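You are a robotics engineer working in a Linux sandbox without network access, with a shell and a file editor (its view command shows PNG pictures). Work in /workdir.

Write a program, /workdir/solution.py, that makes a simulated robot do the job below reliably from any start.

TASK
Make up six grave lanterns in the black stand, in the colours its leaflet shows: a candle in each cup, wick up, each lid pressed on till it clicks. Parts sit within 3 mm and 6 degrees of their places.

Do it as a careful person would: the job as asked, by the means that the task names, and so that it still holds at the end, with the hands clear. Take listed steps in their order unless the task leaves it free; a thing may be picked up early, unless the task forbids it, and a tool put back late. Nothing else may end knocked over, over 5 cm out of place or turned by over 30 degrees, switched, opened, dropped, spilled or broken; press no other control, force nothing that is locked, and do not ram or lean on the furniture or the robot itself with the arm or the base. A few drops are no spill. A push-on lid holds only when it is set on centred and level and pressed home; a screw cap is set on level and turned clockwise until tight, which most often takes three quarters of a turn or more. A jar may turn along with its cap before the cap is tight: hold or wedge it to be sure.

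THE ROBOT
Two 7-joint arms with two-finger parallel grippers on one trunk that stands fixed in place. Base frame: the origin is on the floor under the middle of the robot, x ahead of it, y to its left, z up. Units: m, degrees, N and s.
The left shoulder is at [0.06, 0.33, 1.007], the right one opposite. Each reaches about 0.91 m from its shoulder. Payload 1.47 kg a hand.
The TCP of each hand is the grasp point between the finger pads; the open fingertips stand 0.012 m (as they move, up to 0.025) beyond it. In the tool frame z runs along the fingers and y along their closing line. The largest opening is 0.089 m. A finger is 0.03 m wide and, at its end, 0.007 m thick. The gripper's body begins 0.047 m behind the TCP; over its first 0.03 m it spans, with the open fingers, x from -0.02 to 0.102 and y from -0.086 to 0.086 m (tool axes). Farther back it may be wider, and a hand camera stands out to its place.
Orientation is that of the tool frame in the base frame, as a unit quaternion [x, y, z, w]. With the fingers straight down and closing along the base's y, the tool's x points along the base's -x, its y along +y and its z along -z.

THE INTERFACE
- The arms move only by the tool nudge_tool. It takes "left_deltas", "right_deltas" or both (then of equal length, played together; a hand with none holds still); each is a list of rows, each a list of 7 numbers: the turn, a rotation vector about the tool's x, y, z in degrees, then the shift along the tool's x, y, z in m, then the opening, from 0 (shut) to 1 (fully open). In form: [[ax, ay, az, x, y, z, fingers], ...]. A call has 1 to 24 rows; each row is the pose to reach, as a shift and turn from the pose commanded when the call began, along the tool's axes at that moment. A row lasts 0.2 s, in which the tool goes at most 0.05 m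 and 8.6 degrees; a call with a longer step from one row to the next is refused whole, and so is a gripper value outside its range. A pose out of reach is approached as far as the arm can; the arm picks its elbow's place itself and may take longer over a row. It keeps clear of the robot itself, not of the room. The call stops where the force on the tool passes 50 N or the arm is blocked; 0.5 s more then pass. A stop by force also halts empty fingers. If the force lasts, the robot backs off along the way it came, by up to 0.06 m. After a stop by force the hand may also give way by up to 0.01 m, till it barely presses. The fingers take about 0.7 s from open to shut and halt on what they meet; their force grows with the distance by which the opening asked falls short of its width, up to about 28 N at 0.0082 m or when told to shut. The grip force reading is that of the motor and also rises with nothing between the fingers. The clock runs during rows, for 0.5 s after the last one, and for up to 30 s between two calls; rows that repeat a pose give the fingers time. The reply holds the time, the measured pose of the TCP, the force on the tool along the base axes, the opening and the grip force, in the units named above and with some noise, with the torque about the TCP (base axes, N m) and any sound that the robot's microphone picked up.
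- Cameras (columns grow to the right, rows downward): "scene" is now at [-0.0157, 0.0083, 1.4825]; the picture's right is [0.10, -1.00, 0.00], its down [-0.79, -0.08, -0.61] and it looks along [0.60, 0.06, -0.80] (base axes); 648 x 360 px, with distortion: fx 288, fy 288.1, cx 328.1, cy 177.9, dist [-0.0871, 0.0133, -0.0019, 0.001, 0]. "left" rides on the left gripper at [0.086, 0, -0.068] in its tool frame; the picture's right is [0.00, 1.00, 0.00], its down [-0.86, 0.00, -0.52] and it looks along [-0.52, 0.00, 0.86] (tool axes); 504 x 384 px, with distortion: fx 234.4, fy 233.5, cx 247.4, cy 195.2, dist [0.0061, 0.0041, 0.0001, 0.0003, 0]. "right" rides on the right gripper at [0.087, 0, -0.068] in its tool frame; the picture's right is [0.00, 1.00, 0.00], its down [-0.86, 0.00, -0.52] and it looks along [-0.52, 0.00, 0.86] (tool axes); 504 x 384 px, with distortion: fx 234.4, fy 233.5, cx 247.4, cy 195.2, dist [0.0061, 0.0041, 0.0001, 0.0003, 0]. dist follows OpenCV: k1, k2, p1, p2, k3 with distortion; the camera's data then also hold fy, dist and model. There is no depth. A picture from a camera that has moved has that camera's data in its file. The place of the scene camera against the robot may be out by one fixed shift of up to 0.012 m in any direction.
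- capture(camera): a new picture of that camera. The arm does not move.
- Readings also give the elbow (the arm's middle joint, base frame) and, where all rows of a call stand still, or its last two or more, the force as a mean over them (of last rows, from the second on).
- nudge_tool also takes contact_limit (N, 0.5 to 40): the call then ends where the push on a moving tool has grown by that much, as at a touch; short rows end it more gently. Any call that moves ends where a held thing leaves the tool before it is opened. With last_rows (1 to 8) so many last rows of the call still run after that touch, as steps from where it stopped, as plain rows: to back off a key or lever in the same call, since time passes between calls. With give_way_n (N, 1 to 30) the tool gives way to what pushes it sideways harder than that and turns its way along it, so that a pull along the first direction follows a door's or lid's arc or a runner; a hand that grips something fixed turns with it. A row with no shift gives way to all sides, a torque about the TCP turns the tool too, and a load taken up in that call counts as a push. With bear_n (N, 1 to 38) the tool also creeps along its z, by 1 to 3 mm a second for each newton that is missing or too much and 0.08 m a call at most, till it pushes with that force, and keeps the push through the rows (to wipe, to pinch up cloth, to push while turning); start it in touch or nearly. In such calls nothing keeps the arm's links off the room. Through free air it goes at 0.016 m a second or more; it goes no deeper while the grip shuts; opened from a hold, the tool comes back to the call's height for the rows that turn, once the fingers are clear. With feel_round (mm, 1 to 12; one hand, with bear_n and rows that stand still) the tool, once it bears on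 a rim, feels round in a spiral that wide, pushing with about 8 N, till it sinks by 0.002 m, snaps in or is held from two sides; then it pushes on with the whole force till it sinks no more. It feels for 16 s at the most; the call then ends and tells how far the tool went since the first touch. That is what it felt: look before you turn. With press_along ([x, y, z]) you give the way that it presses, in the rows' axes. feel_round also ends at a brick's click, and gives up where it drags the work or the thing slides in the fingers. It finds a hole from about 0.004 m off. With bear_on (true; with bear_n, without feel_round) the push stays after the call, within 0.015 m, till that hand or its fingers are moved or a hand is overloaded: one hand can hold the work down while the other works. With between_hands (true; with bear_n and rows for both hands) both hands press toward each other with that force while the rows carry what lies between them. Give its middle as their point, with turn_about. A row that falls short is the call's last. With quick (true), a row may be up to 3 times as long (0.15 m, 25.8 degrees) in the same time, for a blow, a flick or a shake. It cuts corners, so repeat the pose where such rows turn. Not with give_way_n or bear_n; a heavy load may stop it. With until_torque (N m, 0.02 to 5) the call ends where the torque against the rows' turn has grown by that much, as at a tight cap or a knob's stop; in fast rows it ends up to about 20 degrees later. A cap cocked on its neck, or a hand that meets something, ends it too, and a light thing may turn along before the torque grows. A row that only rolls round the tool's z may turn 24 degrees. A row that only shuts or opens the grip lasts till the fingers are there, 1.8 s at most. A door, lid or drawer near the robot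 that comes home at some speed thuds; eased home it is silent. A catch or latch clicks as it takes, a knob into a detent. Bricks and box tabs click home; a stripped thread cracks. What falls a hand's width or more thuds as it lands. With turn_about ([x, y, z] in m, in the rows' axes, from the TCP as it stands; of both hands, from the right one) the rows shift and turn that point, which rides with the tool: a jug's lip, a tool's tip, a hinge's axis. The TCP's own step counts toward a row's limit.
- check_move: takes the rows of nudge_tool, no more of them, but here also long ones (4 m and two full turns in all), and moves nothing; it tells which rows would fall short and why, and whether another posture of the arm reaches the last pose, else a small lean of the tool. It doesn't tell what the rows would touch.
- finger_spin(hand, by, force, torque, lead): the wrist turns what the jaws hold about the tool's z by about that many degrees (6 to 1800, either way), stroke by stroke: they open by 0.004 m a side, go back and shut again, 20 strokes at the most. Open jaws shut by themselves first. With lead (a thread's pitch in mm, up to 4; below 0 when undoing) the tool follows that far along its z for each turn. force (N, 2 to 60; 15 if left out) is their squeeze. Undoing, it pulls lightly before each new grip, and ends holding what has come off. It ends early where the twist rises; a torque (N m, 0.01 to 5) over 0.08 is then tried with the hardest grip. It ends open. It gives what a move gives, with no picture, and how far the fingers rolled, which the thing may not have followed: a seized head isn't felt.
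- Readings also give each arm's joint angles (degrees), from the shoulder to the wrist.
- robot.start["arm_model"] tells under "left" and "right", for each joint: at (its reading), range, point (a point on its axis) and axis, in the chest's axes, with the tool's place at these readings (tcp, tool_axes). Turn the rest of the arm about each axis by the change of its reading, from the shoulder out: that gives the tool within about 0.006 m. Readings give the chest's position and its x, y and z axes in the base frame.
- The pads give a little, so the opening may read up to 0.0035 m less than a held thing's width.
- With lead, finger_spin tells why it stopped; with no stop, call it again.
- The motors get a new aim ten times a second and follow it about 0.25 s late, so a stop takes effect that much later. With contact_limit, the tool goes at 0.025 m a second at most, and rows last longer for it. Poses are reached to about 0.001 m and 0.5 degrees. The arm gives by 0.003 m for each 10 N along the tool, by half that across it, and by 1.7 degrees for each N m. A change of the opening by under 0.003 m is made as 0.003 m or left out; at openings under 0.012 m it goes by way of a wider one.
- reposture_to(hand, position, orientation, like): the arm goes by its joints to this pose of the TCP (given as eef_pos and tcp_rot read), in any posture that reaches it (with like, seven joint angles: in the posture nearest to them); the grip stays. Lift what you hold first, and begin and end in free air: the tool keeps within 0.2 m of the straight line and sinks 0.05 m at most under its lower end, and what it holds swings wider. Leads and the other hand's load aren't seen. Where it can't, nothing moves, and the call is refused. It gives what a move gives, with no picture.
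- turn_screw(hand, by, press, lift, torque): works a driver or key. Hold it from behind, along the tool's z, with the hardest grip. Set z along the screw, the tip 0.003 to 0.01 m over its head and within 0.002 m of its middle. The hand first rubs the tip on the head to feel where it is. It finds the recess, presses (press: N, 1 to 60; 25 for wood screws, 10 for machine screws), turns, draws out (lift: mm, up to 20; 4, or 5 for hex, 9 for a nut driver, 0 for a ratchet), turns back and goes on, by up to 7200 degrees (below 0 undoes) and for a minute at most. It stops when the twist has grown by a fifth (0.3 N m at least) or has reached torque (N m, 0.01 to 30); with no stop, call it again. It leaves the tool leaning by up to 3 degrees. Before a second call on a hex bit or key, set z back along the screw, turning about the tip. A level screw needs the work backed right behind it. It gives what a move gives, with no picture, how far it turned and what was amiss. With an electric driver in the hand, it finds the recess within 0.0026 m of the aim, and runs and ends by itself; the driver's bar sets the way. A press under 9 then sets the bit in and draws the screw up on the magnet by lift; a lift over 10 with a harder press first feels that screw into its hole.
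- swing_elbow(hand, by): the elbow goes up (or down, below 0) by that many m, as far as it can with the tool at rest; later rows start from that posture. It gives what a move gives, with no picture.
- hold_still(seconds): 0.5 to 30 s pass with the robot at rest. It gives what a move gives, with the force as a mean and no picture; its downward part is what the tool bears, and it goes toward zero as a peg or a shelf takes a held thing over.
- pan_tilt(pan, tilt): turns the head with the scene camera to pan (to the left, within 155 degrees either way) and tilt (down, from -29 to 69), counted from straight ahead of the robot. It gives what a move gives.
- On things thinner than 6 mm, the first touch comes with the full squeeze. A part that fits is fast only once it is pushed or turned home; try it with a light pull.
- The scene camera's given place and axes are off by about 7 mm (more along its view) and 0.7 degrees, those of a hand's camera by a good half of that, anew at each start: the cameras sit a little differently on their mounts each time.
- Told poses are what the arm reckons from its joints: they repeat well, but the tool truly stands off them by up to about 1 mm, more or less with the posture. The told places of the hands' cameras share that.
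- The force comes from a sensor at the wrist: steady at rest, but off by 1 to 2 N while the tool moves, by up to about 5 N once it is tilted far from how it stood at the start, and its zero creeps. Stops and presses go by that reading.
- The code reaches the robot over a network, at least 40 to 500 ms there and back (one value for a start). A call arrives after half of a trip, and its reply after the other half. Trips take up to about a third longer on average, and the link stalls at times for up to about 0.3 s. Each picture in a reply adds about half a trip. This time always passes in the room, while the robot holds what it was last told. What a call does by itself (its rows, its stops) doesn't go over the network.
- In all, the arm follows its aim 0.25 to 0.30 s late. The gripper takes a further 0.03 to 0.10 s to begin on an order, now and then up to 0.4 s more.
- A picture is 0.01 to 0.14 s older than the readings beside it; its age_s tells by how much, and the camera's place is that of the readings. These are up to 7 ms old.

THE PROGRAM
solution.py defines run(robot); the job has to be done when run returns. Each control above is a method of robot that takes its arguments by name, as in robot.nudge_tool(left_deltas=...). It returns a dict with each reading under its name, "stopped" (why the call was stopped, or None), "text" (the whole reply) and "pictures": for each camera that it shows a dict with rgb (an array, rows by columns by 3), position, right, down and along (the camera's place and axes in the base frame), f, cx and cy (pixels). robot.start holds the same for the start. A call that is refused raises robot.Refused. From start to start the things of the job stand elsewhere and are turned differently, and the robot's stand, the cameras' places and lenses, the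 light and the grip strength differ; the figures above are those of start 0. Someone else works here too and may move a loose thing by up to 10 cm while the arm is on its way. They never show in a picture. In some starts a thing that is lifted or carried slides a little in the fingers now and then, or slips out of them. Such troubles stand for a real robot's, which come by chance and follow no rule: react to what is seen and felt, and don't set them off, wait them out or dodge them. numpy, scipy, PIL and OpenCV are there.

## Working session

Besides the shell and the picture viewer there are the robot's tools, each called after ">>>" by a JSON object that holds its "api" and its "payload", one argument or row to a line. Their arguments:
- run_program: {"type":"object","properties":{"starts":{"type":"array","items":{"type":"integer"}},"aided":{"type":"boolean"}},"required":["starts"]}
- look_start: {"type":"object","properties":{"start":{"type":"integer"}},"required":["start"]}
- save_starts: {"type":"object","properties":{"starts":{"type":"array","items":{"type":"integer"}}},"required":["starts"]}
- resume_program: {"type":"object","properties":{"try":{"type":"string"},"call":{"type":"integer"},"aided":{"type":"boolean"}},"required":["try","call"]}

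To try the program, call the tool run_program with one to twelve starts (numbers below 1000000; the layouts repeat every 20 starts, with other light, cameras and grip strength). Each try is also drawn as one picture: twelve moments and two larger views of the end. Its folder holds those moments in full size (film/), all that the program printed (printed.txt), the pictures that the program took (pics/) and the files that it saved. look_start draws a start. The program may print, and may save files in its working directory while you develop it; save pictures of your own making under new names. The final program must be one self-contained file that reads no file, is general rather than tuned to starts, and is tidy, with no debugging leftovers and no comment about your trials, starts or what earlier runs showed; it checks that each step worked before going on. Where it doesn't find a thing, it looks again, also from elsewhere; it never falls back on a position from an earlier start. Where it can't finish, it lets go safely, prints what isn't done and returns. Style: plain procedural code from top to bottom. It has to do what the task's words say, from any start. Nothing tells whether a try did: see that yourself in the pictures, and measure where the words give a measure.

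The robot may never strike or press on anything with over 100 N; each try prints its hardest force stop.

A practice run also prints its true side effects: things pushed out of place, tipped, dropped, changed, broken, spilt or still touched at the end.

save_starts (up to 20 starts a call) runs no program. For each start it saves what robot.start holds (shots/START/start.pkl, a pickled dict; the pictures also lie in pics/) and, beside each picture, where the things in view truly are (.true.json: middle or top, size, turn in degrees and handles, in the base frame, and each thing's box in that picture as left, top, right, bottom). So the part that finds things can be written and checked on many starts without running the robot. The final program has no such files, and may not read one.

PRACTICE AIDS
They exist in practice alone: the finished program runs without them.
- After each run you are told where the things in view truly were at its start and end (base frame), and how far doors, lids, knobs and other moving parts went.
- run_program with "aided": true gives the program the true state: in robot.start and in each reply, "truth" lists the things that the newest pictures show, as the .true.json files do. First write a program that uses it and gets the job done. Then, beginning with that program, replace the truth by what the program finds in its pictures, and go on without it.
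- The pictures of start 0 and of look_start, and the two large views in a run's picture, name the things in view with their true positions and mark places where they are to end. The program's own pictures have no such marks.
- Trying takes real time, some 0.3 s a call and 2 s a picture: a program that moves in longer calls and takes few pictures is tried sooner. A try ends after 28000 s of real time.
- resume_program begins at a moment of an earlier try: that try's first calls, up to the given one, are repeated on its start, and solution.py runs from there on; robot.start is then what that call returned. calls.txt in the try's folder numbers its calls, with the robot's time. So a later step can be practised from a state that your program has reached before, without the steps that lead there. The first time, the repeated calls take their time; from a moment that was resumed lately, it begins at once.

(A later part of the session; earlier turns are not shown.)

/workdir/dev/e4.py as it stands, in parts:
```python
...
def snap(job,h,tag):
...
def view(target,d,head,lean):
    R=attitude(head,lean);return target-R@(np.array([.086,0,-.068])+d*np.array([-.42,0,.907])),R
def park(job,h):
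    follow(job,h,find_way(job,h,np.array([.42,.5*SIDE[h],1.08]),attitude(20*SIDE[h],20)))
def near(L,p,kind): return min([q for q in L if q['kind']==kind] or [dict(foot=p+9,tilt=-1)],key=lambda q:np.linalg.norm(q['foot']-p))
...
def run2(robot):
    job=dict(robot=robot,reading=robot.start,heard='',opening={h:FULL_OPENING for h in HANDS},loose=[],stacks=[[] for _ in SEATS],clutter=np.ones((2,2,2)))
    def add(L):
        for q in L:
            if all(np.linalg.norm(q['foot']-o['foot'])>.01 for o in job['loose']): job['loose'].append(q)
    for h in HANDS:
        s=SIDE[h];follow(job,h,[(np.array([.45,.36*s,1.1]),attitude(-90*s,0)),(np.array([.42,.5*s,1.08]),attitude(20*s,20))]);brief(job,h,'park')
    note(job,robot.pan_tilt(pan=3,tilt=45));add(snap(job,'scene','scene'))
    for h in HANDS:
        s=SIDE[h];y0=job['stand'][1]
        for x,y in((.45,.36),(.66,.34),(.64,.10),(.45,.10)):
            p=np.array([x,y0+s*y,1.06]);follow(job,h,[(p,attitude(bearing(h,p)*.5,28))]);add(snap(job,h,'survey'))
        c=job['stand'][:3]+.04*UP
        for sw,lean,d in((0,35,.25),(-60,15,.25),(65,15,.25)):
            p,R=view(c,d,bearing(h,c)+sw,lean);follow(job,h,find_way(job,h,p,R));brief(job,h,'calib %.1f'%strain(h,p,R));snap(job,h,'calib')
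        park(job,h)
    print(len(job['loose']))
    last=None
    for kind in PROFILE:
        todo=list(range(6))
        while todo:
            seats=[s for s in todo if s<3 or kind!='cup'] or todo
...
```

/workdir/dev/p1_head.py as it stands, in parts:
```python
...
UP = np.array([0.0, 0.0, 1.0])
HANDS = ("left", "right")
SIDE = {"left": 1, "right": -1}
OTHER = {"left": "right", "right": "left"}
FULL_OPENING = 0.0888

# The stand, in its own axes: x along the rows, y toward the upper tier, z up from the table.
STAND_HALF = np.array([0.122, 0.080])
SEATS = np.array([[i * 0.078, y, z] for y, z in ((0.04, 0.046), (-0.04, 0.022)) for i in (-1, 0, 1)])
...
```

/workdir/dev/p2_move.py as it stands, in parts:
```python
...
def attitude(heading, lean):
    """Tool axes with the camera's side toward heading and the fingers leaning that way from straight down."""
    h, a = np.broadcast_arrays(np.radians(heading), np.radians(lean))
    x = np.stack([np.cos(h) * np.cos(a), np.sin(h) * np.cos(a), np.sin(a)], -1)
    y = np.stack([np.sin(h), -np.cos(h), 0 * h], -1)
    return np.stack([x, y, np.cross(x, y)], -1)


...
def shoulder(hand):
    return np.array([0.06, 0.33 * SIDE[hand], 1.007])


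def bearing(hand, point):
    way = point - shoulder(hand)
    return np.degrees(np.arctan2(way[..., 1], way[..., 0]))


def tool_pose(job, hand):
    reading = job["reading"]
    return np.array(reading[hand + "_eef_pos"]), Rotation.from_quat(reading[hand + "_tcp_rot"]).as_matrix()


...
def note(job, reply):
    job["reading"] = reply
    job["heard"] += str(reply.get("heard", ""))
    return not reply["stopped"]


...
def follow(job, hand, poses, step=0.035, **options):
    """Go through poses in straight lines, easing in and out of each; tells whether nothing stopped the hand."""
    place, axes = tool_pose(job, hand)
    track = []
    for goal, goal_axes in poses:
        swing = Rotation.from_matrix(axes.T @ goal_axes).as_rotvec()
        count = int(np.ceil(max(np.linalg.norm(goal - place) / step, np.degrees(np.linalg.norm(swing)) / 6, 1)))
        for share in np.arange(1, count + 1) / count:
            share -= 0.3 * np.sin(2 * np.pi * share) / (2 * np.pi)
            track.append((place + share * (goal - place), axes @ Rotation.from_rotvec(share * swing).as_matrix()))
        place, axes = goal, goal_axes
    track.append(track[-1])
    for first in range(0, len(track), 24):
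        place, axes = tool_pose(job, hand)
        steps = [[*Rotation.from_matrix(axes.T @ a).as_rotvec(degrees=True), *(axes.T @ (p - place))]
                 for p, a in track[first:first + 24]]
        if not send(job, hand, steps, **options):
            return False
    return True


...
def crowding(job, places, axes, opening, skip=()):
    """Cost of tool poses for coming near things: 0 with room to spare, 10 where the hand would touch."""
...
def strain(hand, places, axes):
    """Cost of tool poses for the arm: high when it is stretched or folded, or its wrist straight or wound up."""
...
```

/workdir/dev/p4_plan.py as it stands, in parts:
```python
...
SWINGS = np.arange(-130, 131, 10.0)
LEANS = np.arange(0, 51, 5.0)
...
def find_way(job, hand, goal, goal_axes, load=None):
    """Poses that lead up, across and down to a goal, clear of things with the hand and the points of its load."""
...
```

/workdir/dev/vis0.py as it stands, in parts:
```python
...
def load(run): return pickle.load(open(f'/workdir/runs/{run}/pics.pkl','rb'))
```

>>> {"api": "run_program", "payload": {
  "starts": [10],
  "aided": true
}}

```text
start 10: the program crashed; ended at 77 s after 36 calls; force stops 0; side effects: none; picture: runs/006_start10/film.png
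truly, at the start (base frame, m): lantern stand middle [0.657, 0.149, 0.774], turned -91.0 degrees; red lantern cup middle [0.53, 0.429, 0.78], turned -105.0 degrees; wax candle middle [0.725, 0.442, 0.781], turned -135.0 degrees; blue lantern cup middle [0.551, 0.338, 0.78], turned -128.0 degrees; wax candle middle [0.512, 0.26, 0.781], turned 0.0 degrees; red lantern cup middle [0.69, 0.357, 0.78], turned 108.0 degrees; wax candle middle [0.729, -0.035, 0.781], turned -88.0 degrees; yellow lantern cup middle [0.487, 0.181, 0.78], turned 119.0 degrees; wax candle middle [0.613, -0.136, 0.781], turned 125.0 degrees; red lantern cup middle [0.627, 0.501, 0.78], turned -78.0 degrees; wax candle middle [0.488, 0.527, 0.781], turned 140.0 degrees; yellow lantern cup middle [0.809, 0.54, 0.78], turned -171.0 degrees; wax candle middle [0.669, -0.053, 0.781], turned -92.0 degrees; lantern lid middle [0.497, 0.055, 0.759], turned -15.0 degrees; lantern lid middle [0.527, -0.128, 0.759], turned -155.0 degrees; lantern lid middle [0.516, -0.027, 0.759], turned -91.0 degrees
truly, at the end (base frame, m): lantern stand middle [0.657, 0.149, 0.774], turned -91.0 degrees; red lantern cup middle [0.53, 0.429, 0.78], turned -105.0 degrees; wax candle middle [0.725, 0.442, 0.781], turned -135.0 degrees; blue lantern cup middle [0.551, 0.338, 0.78], turned -128.0 degrees; wax candle middle [0.512, 0.26, 0.781], turned 0.0 degrees; red lantern cup middle [0.69, 0.357, 0.78], turned 108.0 degrees; wax candle middle [0.729, -0.035, 0.781], turned -88.0 degrees; yellow lantern cup middle [0.487, 0.181, 0.78], turned 119.0 degrees; wax candle middle [0.613, -0.136, 0.781], turned 125.0 degrees; red lantern cup middle [0.627, 0.501, 0.78], turned -78.0 degrees; wax candle middle [0.488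, 0.527, 0.781], turned 140.0 degrees; yellow lantern cup middle [0.809, 0.54, 0.78], turned -171.0 degrees; wax candle middle [0.669, -0.053, 0.781], turned -92.0 degrees; lantern lid middle [0.497, 0.055, 0.759], turned -15.0 degrees; lantern lid middle [0.527, -0.128, 0.759], turned -155.0 degrees; lantern lid middle [0.516, -0.027, 0.759], turned -91.0 degrees
park l t 8.6 [0.421, 0.5, 1.0798] F [0.4, 0.2, 0.0] op 0.0888 0.0 J [  8 -36 -27 133 -19  60  10]  
park r t 17.6 [0.4204, -0.5002, 1.0806] F [-0.5, 1.1, 0.4] op 0.0888 0.2 J [ -3 -33 -18 134 -12  59   4]  
calib 8.3 l t 33.5 [0.584, 0.171, 0.9259] F [-0.1, 0.0, -0.3] op 0.0888 0.0 J [ 49   3 -31 138   7   5  -6]  
calib 0.0 l t 39.2 [0.652, 0.1712, 0.9432] F [0.4, -0.1, 0.0] op 0.0888 0.0 J [ 43  30 -41  90  37  66 -86]  
calib 0.0 l t 46.6 [0.6419, 0.1318, 0.9431] F [0.1, 0.0, -0.4] op 0.0888 0.1 J [ 73  48 -71  88  34  67  49]  
calib 2.8 r t 66.7 [0.5976, 0.1026, 0.9267] F [-1.0, 1.7, 0.7] op 0.0888 0.1 J [ 28  26  12 104 -14  15  10]  
calib 47.9 r t 70.9 [0.6309, 0.1499, 0.9406] F [-0.9, 0.8, 0.0] op 0.0888 0.2 J [46 67 -7 21 -8 83 58]  
Traceback (most recent call last):
  File "solution.py", line 316, in run
    try: run2(robot)
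         ~~~~^^^^^^^
  File "solution.py", line 332, in run2
    p,R=view(c,d,bearing(h,c)+sw,lean);follow(job,h,find_way(job,h,p,R));brief(job,h,'calib %.1f'%strain(h,p,R));snap(job,h,'calib')
                                       ~~~~~~^^^^^^^^^^^^^^^^^^^^^^^^^^^
  File "solution.py", line 112, in follow
    if not send(job, hand, steps, **options):
           ~~~~^^^^^^^^^^^^^^^^^^^^^^^^^^^^^
  File "solution.py", line 87, in send
    return note(job, job["robot"].nudge_tool(**{hand + "_deltas": rows}, **options))
                     ~~~~~~~~~~~~~~~~~~~~~~~^^^^^^^^^^^^^^^^^^^^^^^^^^^^^^^^^^^^^^^
Refused: row 1 steps farther than a row can; nothing moved
```

```bash
cd /workdir; python3 - <<'E'
s=open('dev/p2_move.py').read()
s=s.replace('''    track = []
''','''    track = [(place, axes)]
''').replace('''    for first in range(0, len(track), 24):
        place, axes = tool_pose(job, hand)
''','''    for first in range(1, len(track), 24):
        place, axes = track[first - 1]
''')
open('dev/p2_move.py','w').write(s)
open('dev/p4_plan.py','a').write('''

def view_pose(job, hand, target, distance, swing=0, lean=25):
    """A comfortable pose, near the given swing and lean, from which the hand's camera looks at a target."""
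    axes = attitude(bearing(hand, target) + SWINGS[None, :], LEANS[:, None])
    places = target - axes @ (CAMERA_MOUNT + distance * CAMERA_AIM)
    cost = (strain(hand, places, axes) + crowding(job, places - 0.015 * UP, axes, FULL_OPENING)
            + ((SWINGS[None, :] - swing) / 20) ** 2 + ((LEANS[:, None] - lean) / 20) ** 2)
    best = np.unravel_index(cost.argmin(), cost.shape)
    return places[best], axes[best]
''')
s=open('dev/p1_head.py').read()
s=s.replace("FULL_OPENING = 0.0888\n","FULL_OPENING = 0.0888\nCAMERA_MOUNT = np.array([0.086, 0.0, -0.068])\nCAMERA_AIM = np.array([-0.42, 0.0, 0.907])\n")
open('dev/p1_head.py','w').write(s)
s=open('dev/e4.py').read()
s=s.replace("view(c,d,bearing(h,c)+sw,lean)","view_pose(job,h,c,d,sw,lean)").replace("(0,35,.25)","(0,30,.22)")
s=s.replace("    try: run2(robot)\n","    try: run2(robot);print(' '*2100)\n")
open('dev/e4.py','w').write(s)
E
cat dev/p1_head.py dev/p2_move.py dev/p4_plan.py dev/e4.py > solution.py
```

```text
(no output)
```

>>> {"api": "run_program", "payload": {
  "starts": [10],
  "aided": true
}}

```text
start 10: the program crashed; ended at 577 s after 344 calls; force stops 0; side effects: none; picture: runs/007_start10/film.png
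truly, at the start (base frame, m): lantern stand middle [0.657, 0.149, 0.774], turned -91.0 degrees; red lantern cup middle [0.53, 0.429, 0.78], turned -105.0 degrees; wax candle middle [0.725, 0.442, 0.781], turned -135.0 degrees; blue lantern cup middle [0.551, 0.338, 0.78], turned -128.0 degrees; wax candle middle [0.512, 0.26, 0.781], turned 0.0 degrees; red lantern cup middle [0.69, 0.357, 0.78], turned 108.0 degrees; wax candle middle [0.729, -0.035, 0.781], turned -88.0 degrees; yellow lantern cup middle [0.487, 0.181, 0.78], turned 119.0 degrees; wax candle middle [0.613, -0.136, 0.781], turned 125.0 degrees; red lantern cup middle [0.627, 0.501, 0.78], turned -78.0 degrees; wax candle middle [0.488, 0.527, 0.781], turned 140.0 degrees; yellow lantern cup middle [0.809, 0.54, 0.78], turned -171.0 degrees; wax candle middle [0.669, -0.053, 0.781], turned -92.0 degrees; lantern lid middle [0.497, 0.055, 0.759], turned -15.0 degrees; lantern lid middle [0.527, -0.128, 0.759], turned -155.0 degrees; lantern lid middle [0.516, -0.027, 0.759], turned -91.0 degrees
truly, at the end (base frame, m): lantern stand middle [0.657, 0.149, 0.774], turned -91.0 degrees; red lantern cup middle [0.618, 0.149, 0.802], turned -134.0 degrees; wax candle middle [0.698, 0.226, 0.831], turned -155.0 degrees; blue lantern cup middle [0.698, 0.148, 0.826], turned -174.0 degrees; wax candle middle [0.697, 0.148, 0.831], turned -3.0 degrees; red lantern cup middle [0.697, 0.068, 0.826], turned 76.0 degrees; yellow lantern cup middle [0.618, 0.228, 0.802], turned 59.0 degrees; wax candle middle [0.613, -0.136, 0.781], turned 125.0 degrees; red lantern cup middle [0.698, 0.227, 0.826], turned -109.0 degrees; wax candle middle [0.407, 0.432, 0.763], turned 89.0 degrees; yellow lantern cup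 middle [0.617, 0.069, 0.802], turned 178.0 degrees; lantern lid middle [0.617, 0.069, 0.844], turned -28.0 degrees; lantern lid middle [0.527, -0.128, 0.759], turned -155.0 degrees; lantern lid middle [0.618, 0.149, 0.844], turned -101.0 degrees; lantern lid middle [0.693, -0.13, 0.759], turned 82.0 degrees; lantern lid middle [0.438, -0.054, 0.759], turned 105.0 degrees
ev [-78.3  20.8 -77.7] 0 0.0413  SLID
     lifted dev [-76.   23.1 -77.5] 0 0.0413  SLID
     approach dev [-76.7  21.4 -88. ] 0 0.0413  SLID
     above dev [-80.3 -78.8 -35.8] 0 0.0413  SLID
LOST
[('lid', array([0.617, 0.069, 0.83 ]), 0), ('lid', array([ 0.527, -0.128,  0.745]), 0), ('lid', array([ 0.516, -0.027,  0.745]), 0)]
== lid 4 left [ 0.516 -0.027  0.745] cost 0.1 [-38.   0.] [-48.   0.]
grip l t 549.0 [0.5163, -0.0267, 0.7693] F [0.5, -0.5, 0.6] op 0.0504 23.4 J [163 -81 -96  96 -82  83  40]  
     gripped dev [ 0.8 -0.3 -0.2] 0 0.0504  
     lifted dev [ 0.4  0.1 -0.2] 0 0.0504  
     approach dev [ 0.3 -0.6  0.8] 0 0.0504  
     above dev [ 0.1 -0.   0.4] 0 0.0504  
down 0.6 l t 560.4 [0.6183, 0.1494, 0.8547] F [0.2, -0.5, 1.1] op 0.0504 23.5 J [145 -78 -87  91 -78  93   8] stopped in row 6 ( 
    placed [ 2.  -0.7 64. ] 0
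touch 1.1 l t 569.8 [0.6181, 0.1495, 0.8833] F [0.3, -0.1, 0.3] op 0.0 22.0 J [145 -76 -85  90 -76  95   8] stopped in row 7 ( 
press 0.9 l t 572.2 [0.6189, 0.1487, 0.8831] F [-2.4, 1.2, 15.1] op 0.0 21.1 J [145 -76 -85  90 -76  95   8]  
press -0.3 l t 574.7 [0.6189, 0.1485, 0.8819] F [-3.8, 2.4, 25.2] op 0.0 20.8 J [145 -76 -85  90 -77  94   8]  snap
    pressed [ 1.  -0.7 63. ] 0
Traceback (most recent call last):
  File "solution.py", line 328, in run
    try: run2(robot);print(' '*2100)
         ~~~~^^^^^^^
  File "solution.py", line 357, in run2
    A,I=linear_sum_assignment(C);k=np.argmin([C[a,i]+.5*(PL[a][i]['hand']!=last) for a,i in zip(A,I)])
                                   ~~~~~~~~~^^^^^^^^^^^^^^^^^^^^^^^^^^^^^^^^^^^^^^^^^^^^^^^^^^^^^^^^^^
ValueError: attempt to get argmin of an empty sequence
```

```bash
cd /workdir; grep -E "==|SLID|LOST|MOVED|^down|placed|^press|^[0-9]" runs/007_start10/printed.txt | sed -E 's/ t [0-9.]+ \[[^]]*\] F \[[^]]*\]//; s/stopped in row/sir/' | tr -s ' ' | cut -c1-120 | head -75
```

```text
15
== cup 0 left [0.627 0.501 0.745] cost 0.0 [17. 0.] [-9. 0.]
MOVED [0.627 0.501 0.745] [0.638 0.587 0.745]
down 0.1 l op 0.0524 16.3 J [ 152 -62 -116 74 -55 76 26] sir 8 ( 
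 placed [-0.4 0.7 -0. ] 0
== cup 2 left [0.69 0.357 0.745] cost 0.0 [2. 5.] [-22. 5.]
down 0.2 l op 0.0516 15.7 J [ 168 -66 -116 67 -59 73 25] sir 8 ( 
 placed [ 0.4 -1.3 -0. ] 0
== cup 1 left [0.551 0.338 0.745] cost 0.4 [11. 0.] [-36. 0.]
down 0.4 l op 0.0524 16.1 J [ 161 -66 -114 68 -58 79 5] sir 8 ( 
 placed [ 1. -0.3 -0. ] 0
== cup 4 left [0.53 0.429 0.745] cost 0.2 [12. 5.] [-18. 5.]
down 0.3 l op 0.0532 20.8 J [ 145 -54 -113 101 -59 61 34] sir 8 ( 
 placed [1. 0.3 0. ] 0
== cup 3 left [0.487 0.181 0.745] cost 0.7 [31. 10.] [-30. 10.]
down -0.2 l op 0.0532 21.4 J [ 129 -55 -109 110 -63 54 17] sir 8 ( 
 placed [-0.4 0.3 0. ] 0
== cup 5 left [0.809 0.54 0.745] cost 0.8 [16. 20.] [ 5. 20.]
down 0.3 l op 0.0528 20.9 J [ 158 -47 -121 105 -73 50 78] sir 8 ( 
 placed [ 0.4 -1.7 0. ] 0
== candle 0 left [0.725 0.442 0.745] cost 0.0 [10. 0.] [-9. 0.]
 above dev [-1. 0. -4.9] 0 0.0352 SLID
down 19.7 l op 0.0352 26.3 J [ 153 -58 -115 72 -51 80 24] sir 19 
 placed [-0.4 -0.3 4. ] 0
== candle 3 left [0.488 0.527 0.745] cost 0.0 [25. 0.] [-10. 0.]
 approach dev [ -68.6 51. -109.4] 90 0.0268 SLID
 above dev [ 80.2 -2. -46.2] 0 0.0268 SLID
LOST
== candle 1 left [0.512 0.26 0.745] cost 0.0 [-9. 0.] [-16. 0.]
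down 19.9 l op 0.0356 26.8 J [ 165 -59 -120 64 -48 81 21] sir 19 
 placed [ 0. -0.3 4. ] 0
== candle 2 left [ 0.613 -0.136 0.745] cost 0.1 [-40. 10.] [-22. 10.]
 gripped dev [ 8.2 -52.8 -47. ] 0 0.0272 SLID
 lifted dev [ 7.1 -52.8 -48.3] 0 0.0272 SLID
 approach dev [ 38.3 63.1 -89.7] 0 0.0272 SLID
 above dev [ 1.5 78.8 -70.4] 0 0.0272 SLID
LOST
== candle 5 right [ 0.669 -0.053 0.745] cost 0.0 [24. 5.] [36. 5.]
down 19.4 r op 0.036 27.0 J [ 14 51 35 69 -30 64 14] sir 20 
 placed [ 0.4 -0.7 4. ] 0
== candle 4 right [ 0.729 -0.035 0.745] cost 0.2 [44. 15.] [41. 15.]
down 19.4 r op 0.036 21.8 J [ 21 54 33 65 -33 54 15] sir 18 
 placed [ 1. -0.7 4. ] 0
== lid 5 left [0.497 0.055 0.745] cost 0.0 [-32. 0.] [-45. 0.]
down -0.3 l op 0.0508 23.0 J [157 -73 -94 84 -73 88 14] 
 placed [ 1.4 -2.7 64. ] 0
press 0.8 l op 0.0 21.2 J [157 -71 -92 82 -71 90 14] 
press -0.2 l op 0.0 20.9 J [157 -71 -93 82 -71 90 14] snap
== lid 1 left [ 0.527 -0.128 0.745] cost 0.1 [-44. 0.] [-46. 0.]
 gripped dev [-78.3 20.8 -77.7] 0 0.0413 SLID
 lifted dev [-76. 23.1 -77.5] 0 0.0413 SLID
 approach dev [-76.7 21.4 -88. ] 0 0.0413 SLID
 above dev [-80.3 -78.8 -35.8] 0 0.0413 SLID
LOST
== lid 4 left [ 0.516 -0.027 0.745] cost 0.1 [-38. 0.] [-48. 0.]
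down 0.6 l op 0.0504 23.5 J [145 -78 -87 91 -78 93 8] sir 6 ( 
 placed [ 2. -0.7 64. ] 0
press 0.9 l op 0.0 21.1 J [145 -76 -85 90 -76 95 8] 
press -0.3 l op 0.0 20.8 J [145 -76 -85 90 -77 94 8] snap
```

```bash
cd /workdir; grep -E -A1 "== (candle 2|lid 1)" runs/007_start10/printed.txt | tr -s ' '; cat > dev/sw.py <<'E'
import pickle,sys,numpy as np
L=pickle.load(open(f'/workdir/runs/{sys.argv[1]}/log.pkl','rb'))
for p in L:
    h=p['cam']
    if h=='scene' or p['tag'].split()[0] not in sys.argv[2:]:continue
    r=p['reading'];s=1 if h=='left' else -1
    print(h[0],p['tag'][:5],np.round(r[h+'_eef_pos'],2),np.round(r[h+'_joint angles']).astype(int),'E',np.round(np.array(r[h+'_elbow'])-[.06,.33*s,1.007],2))
E
python3 dev/sw.py 007_start10 survey calib hover | tr -s ' ' | head -30; grep -c nudge runs/007_start10/calls.txt; du -sh runs/007_start10; df -h . | tail -1
```

```text
== candle 2 left [ 0.613 -0.136 0.745] cost 0.1 [-40. 10.] [-22. 10.]
grip l t 378.2 [0.6049, -0.0828, 0.8655] F [0.4, -0.4, 0.0] op 0.0272 0.0 J [175 -77 -92 73 -81 83 32] 
--
== lid 1 left [ 0.527 -0.128 0.745] cost 0.1 [-44. 0.] [-46. 0.]
grip l t 515.2 [0.5941, -0.0477, 0.8468] F [0.4, -0.3, 0.2] op 0.0413 0.1 J [175 -80 -90 71 -81 93 22] 
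l surve [0.45 0.51 1.06] [ 11 -36 -32 139 -20 46 2] E [-0.13 0.05 0.26]
l surve [0.66 0.49 1.06] [ 23 10 -42 102 17 43 -19] E [ 0.1 -0. 0.28]
l surve [0.64 0.25 1.06] [ 38 1 -29 112 -3 40 7] E [ 0.06 -0.01 0.29]
l surve [0.45 0.25 1.06] [ 37 -39 -20 144 -25 48 25] E [-0.11 0.1 0.26]
l calib [0.62 0.16 0.91] [ 45 15 -29 117 14 30 -10] E [ 0.1 -0.07 0.27]
l calib [0.65 0.17 0.94] [ 24 26 -17 90 25 62 -79] E [ 0.16 -0.06 0.24]
l calib [0.64 0.13 0.94] [ 58 31 -44 92 9 58 59] E [ 0.13 -0.14 0.23]
r surve [ 0.45 -0.21 1.06] [ 15 -35 4 143 -4 44 12] E [-0.12 -0.03 0.27]
r surve [ 0.66 -0.19 1.06] [ 12 7 2 104 -6 42 11] E [0.08 0.02 0.29]
r surve [0.64 0.05 1.06] [ 28 23 9 82 -16 50 27] E [0.14 0.09 0.25]
r surve [0.45 0.05 1.06] [ 33 -6 14 117 -15 44 34] E [0.01 0.02 0.3 ]
r calib [0.62 0.12 0.91] [ 28 36 14 87 -14 34 8] E [0.18 0.11 0.21]
r calib [0.61 0.16 0.94] [ 51 48 -6 58 -18 62 66] E [0.16 0.19 0.16]
r calib [0.66 0.1 0.94] [ 13 52 33 58 -6 61 -55] E [0.24 0.09 0.15]
l hover [0.63 0.5 0.86] [ 116 -51 -114 92 -49 71 28] E [0.15 0.2 0.17]
l hover [0.64 0.59 0.86] [ 117 -56 -117 78 -50 75 18] E [0.16 0.21 0.14]
l hover [0.69 0.36 0.86] [ 132 -56 -112 86 -55 70 29] E [0.21 0.16 0.15]
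l hover [0.55 0.34 0.86] [ 109 -43 -100 118 -49 64 44] E [0.12 0.18 0.21]
l hover [0.53 0.43 0.86] [ 91 -43 -95 125 -53 58 37] E [0.06 0.2 0.21]
l hover [0.49 0.18 0.86] [118 -26 -93 133 -46 50 86] E [0.11 0.09 0.26]
l hover [0.81 0.54 0.87] [ 141 -70 -122 50 -61 62 20] E [0.25 0.15 0.08]
l hover [0.73 0.44 0.86] [ 140 -64 -118 62 -53 81 21] E [0.24 0.14 0.11]
l hover [0.49 0.53 0.86] [ 82 -39 -99 123 -46 60 32] E [0.03 0.2 0.22]
l hover [0.51 0.26 0.86] [112 -34 -98 126 -42 56 30] E [0.11 0.14 0.24]
l hover [ 0.6 -0.08 0.87] [175 -76 -92 73 -81 84 31] E [ 0.29 -0.03 0.07]
r hover [ 0.67 -0.05 0.86] [ 2 46 33 76 -27 61 14] E [0.24 0.04 0.17]
r hover [ 0.73 -0.04 0.86] [ 2 54 35 67 -28 53 -8] E [0.26 0.04 0.14]
l hover [0.5 0.05 0.82] [146 -71 -93 111 -73 81 43] E [0.26 0.11 0.09]
l hover [ 0.62 -0.02 0.89] [175 -75 -91 63 -77 96 14] E [ 0.29 -0.03 0.07]
l hover [ 0.52 -0.03 0.82] [163 -78 -92 95 -78 88 39] E [0.29 0.03 0.06]
235
59M	runs/007_start10
/dev/vda        252G  1.5G   80G   2% /
```

```bash
cd /workdir; cat > dev/e5.py <<'E'
MAP_CORNER=(0.2,-0.7);MAP_CELL=0.008
def brief(job,h,tag=''):
    r=job['reading'];print(tag,h[0],np.round(r[h+'_eef_pos'],2),np.round(r[h+'_joint angles']).astype(int),np.round(np.array(r[h+'_elbow'])-shoulder(h),2),(r['stopped'] or '')[:18])
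def run(robot):
    job=dict(robot=robot,reading=robot.start,heard='',opening={h:FULL_OPENING for h in HANDS})
    for h in HANDS:
        s=SIDE[h];p=np.array([.5,.58*s,1.05])
        r=robot.reposture_to(hand=h,position=list(p),orientation=list(Rotation.from_matrix(attitude(30*s,15)).as_quat()),like=[-75,30,65,100,-25,60,20]);note(job,r);brief(job,h,r['time'])
    for h in HANDS:
        s=SIDE[h]
        for x,y,z,l in((.45,.45,1.06,25),(.66,.45,1.06,25),(.6,.2,1.06,25),(.45,.15,1.06,25),(.36,.35,.86,0),(.36,.35,.95,0),(.6,-.1,.95,15),(.4,.2,.88,0),(.4,.2,.95,0),(.6,-.1,.95,15),(.45,.5,.9,15),(.5,.58,1.05,15)):
            p=np.array([x,y*s,z]);follow(job,h,[(p,attitude(bearing(h,p),l))]);brief(job,h)
E
cat dev/p1_head.py dev/p2_move.py dev/p4_plan.py dev/e5.py > solution.py
```

```text
(no output)
```

>>> {"api": "run_program", "payload": {
  "starts": [10],
  "aided": true
}}

```text
start 10: the program ran to its end; ended at 73 s after 26 calls; force stops 0; side effects: none; picture: runs/008_start10/film.png
truly, at the start (base frame, m): lantern stand middle [0.657, 0.149, 0.774], turned -91.0 degrees; red lantern cup middle [0.53, 0.429, 0.78], turned -105.0 degrees; wax candle middle [0.725, 0.442, 0.781], turned -135.0 degrees; blue lantern cup middle [0.551, 0.338, 0.78], turned -128.0 degrees; wax candle middle [0.512, 0.26, 0.781], turned 0.0 degrees; red lantern cup middle [0.69, 0.357, 0.78], turned 108.0 degrees; wax candle middle [0.729, -0.035, 0.781], turned -88.0 degrees; yellow lantern cup middle [0.487, 0.181, 0.78], turned 119.0 degrees; wax candle middle [0.613, -0.136, 0.781], turned 125.0 degrees; red lantern cup middle [0.627, 0.501, 0.78], turned -78.0 degrees; wax candle middle [0.488, 0.527, 0.781], turned 140.0 degrees; yellow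 lantern cup middle [0.809, 0.54, 0.78], turned -171.0 degrees; wax candle middle [0.669, -0.053, 0.781], turned -92.0 degrees; lantern lid middle [0.497, 0.055, 0.759], turned -15.0 degrees; lantern lid middle [0.527, -0.128, 0.759], turned -155.0 degrees; lantern lid middle [0.516, -0.027, 0.759], turned -91.0 degrees
truly, at the end (base frame, m): lantern stand middle [0.657, 0.149, 0.774], turned -91.0 degrees; red lantern cup middle [0.53, 0.429, 0.78], turned -105.0 degrees; wax candle middle [0.725, 0.442, 0.781], turned -135.0 degrees; blue lantern cup middle [0.551, 0.338, 0.78], turned -128.0 degrees; wax candle middle [0.512, 0.26, 0.781], turned 0.0 degrees; red lantern cup middle [0.69, 0.357, 0.78], turned 108.0 degrees; wax candle middle [0.729, -0.035, 0.781], turned -88.0 degrees; yellow lantern cup middle [0.487, 0.181, 0.78], turned 119.0 degrees; wax candle middle [0.613, -0.136, 0.781], turned 125.0 degrees; red lantern cup middle [0.627, 0.501, 0.78], turned -78.0 degrees; wax candle middle [0.488, 0.527, 0.781], turned 140.0 degrees; yellow lantern cup middle [0.809, 0.54, 0.78], turned -171.0 degrees; wax candle middle [0.669, -0.053, 0.781], turned -92.0 degrees; lantern lid middle [0.497, 0.055, 0.759], turned -15.0 degrees; lantern lid middle [0.527, -0.128, 0.759], turned -155.0 degrees; lantern lid middle [0.516, -0.027, 0.759], turned -91.0 degrees
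3.6 l [0.5  0.58 1.05] [-67  -8  36 115   6  57  -4] [ 0.03 -0.01  0.3 ] 
7.3 r [ 0.5  -0.58  1.05] [-68  -8  36 115   6  57  -4] [0.03 0.01 0.3 ] 
 l [0.45 0.45 1.06] [-53 -38  29 139  27  52 -21] [-0.07 -0.13  0.26] 
 l [0.66 0.45 1.06] [-56  11  48 101 -12  47   7] [0.08 0.05 0.28] 
 l [0.6  0.2  1.06] [-50  -8  61 115  10  44  -8] [ 0.03 -0.04  0.29] 
 l [0.45 0.15 1.06] [-26 -39  41 135  36  55 -27] [-0.12 -0.1   0.25] 
 l [0.36 0.35 0.86] [-43 -31  42 158  27  49 -21] [-0.06 -0.11  0.27] 
 l [0.36 0.35 0.95] [-43 -40  34 149  23  68 -21] [-0.09 -0.13  0.25] 
 l [ 0.6  -0.1   0.95] [-109  -44  131   76   38   60  -19] [ 0.11 -0.2   0.19] 
 l [0.4  0.2  0.88] [-96  27 118 144 -29  53  22] [0.03 0.12 0.27] 
 l [0.4  0.2  0.95] [-100   33  128  138  -28   66   24] [0.02 0.14 0.26] 
 l [ 0.6  -0.1   0.95] [-109  -44  130   76   38   61  -19] [ 0.11 -0.2   0.19] 
 l [0.45 0.5  0.9 ] [-71 -17  48 146  24  33 -18] [ 0.02 -0.06  0.29] 
 l [0.5  0.58 1.05] [-80 -10  47 115   9  57  -7] [ 0.04 -0.02  0.3 ] 
 r [ 0.45 -0.45  1.06] [-53 -38  29 139  27  52 -20] [-0.07  0.13  0.26] 
 r [ 0.66 -0.45  1.06] [-56  11  48 101 -12  47   8] [ 0.08 -0.05  0.28] 
 r [ 0.6  -0.2   1.06] [-50  -8  61 115  11  44  -8] [0.02 0.04 0.29] 
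 r [ 0.45 -0.15  1.06] [-26 -39  40 135  36  55 -28] [-0.12  0.1   0.25] 
 r [ 0.36 -0.35  0.86] [-44 -31  42 158  27  49 -20] [-0.06  0.11  0.27] 
 r [ 0.36 -0.35  0.95] [-43 -41  34 149  23  68 -22] [-0.1   0.13  0.25] 
 r [0.6  0.1  0.95] [-110  -44  131   75   38   61  -19] [0.11 0.2  0.19] 
 r [ 0.4  -0.2   0.88] [-96  26 118 144 -30  53  22] [ 0.03 -0.11  0.27] 
 r [ 0.4  -0.2   0.95] [-100   33  128  138  -28   67   24] [ 0.02 -0.14  0.26] 
 r [0.6  0.1  0.95] [-108  -44  130   76   38   60  -19] [0.11 0.2  0.19] 
 r [ 0.45 -0.5   0.9 ] [-72 -18  49 145  24  34 -18] [0.02 0.07 0.29] 
 r [ 0.5  -0.58  1.05] [-82 -10  49 115  10  57  -7] [0.04 0.02 0.29]
```

```bash
cd /workdir
python3 - <<'E'
s=open('dev/e4.py').read()
s=s.replace("follow(job,h,[(np.array([.45,.36*s,1.1]),attitude(-90*s,0)),(np.array([.42,.5*s,1.08]),attitude(20*s,20))])","note(job,robot.reposture_to(hand=h,position=[.48,.62*s,1.05],orientation=list(Rotation.from_matrix(attitude(35*s,15)).as_quat()),like=[-85,35,90,110,-30,60,20]))")
s=s.replace("np.array([.42,.5*SIDE[h],1.08]),attitude(20*SIDE[h],20)","np.array([.48,.62*SIDE[h],1.05]),attitude(35*SIDE[h],15)")
s=s.replace("snap(job,h,'calib')\n","add(snap(job,h,'calib'))\n")
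s=s.replace("        park(job,h)\n    print(len","        if h=='right':\n            for x in (.7,.5):\n                follow(job,h,find_way(job,h,np.array([x,y0-.36,.97]),attitude(0,25)));add(snap(job,h,'extra'))\n        park(job,h)\n    print(len")
s=s.replace("            TT={","            if not parts:break\n            TT={")
open('dev/e4.py','w').write(s)
E
cat dev/p1_head.py dev/p2_move.py dev/p4_plan.py dev/e4.py > solution.py
```

```text
(no output)
```

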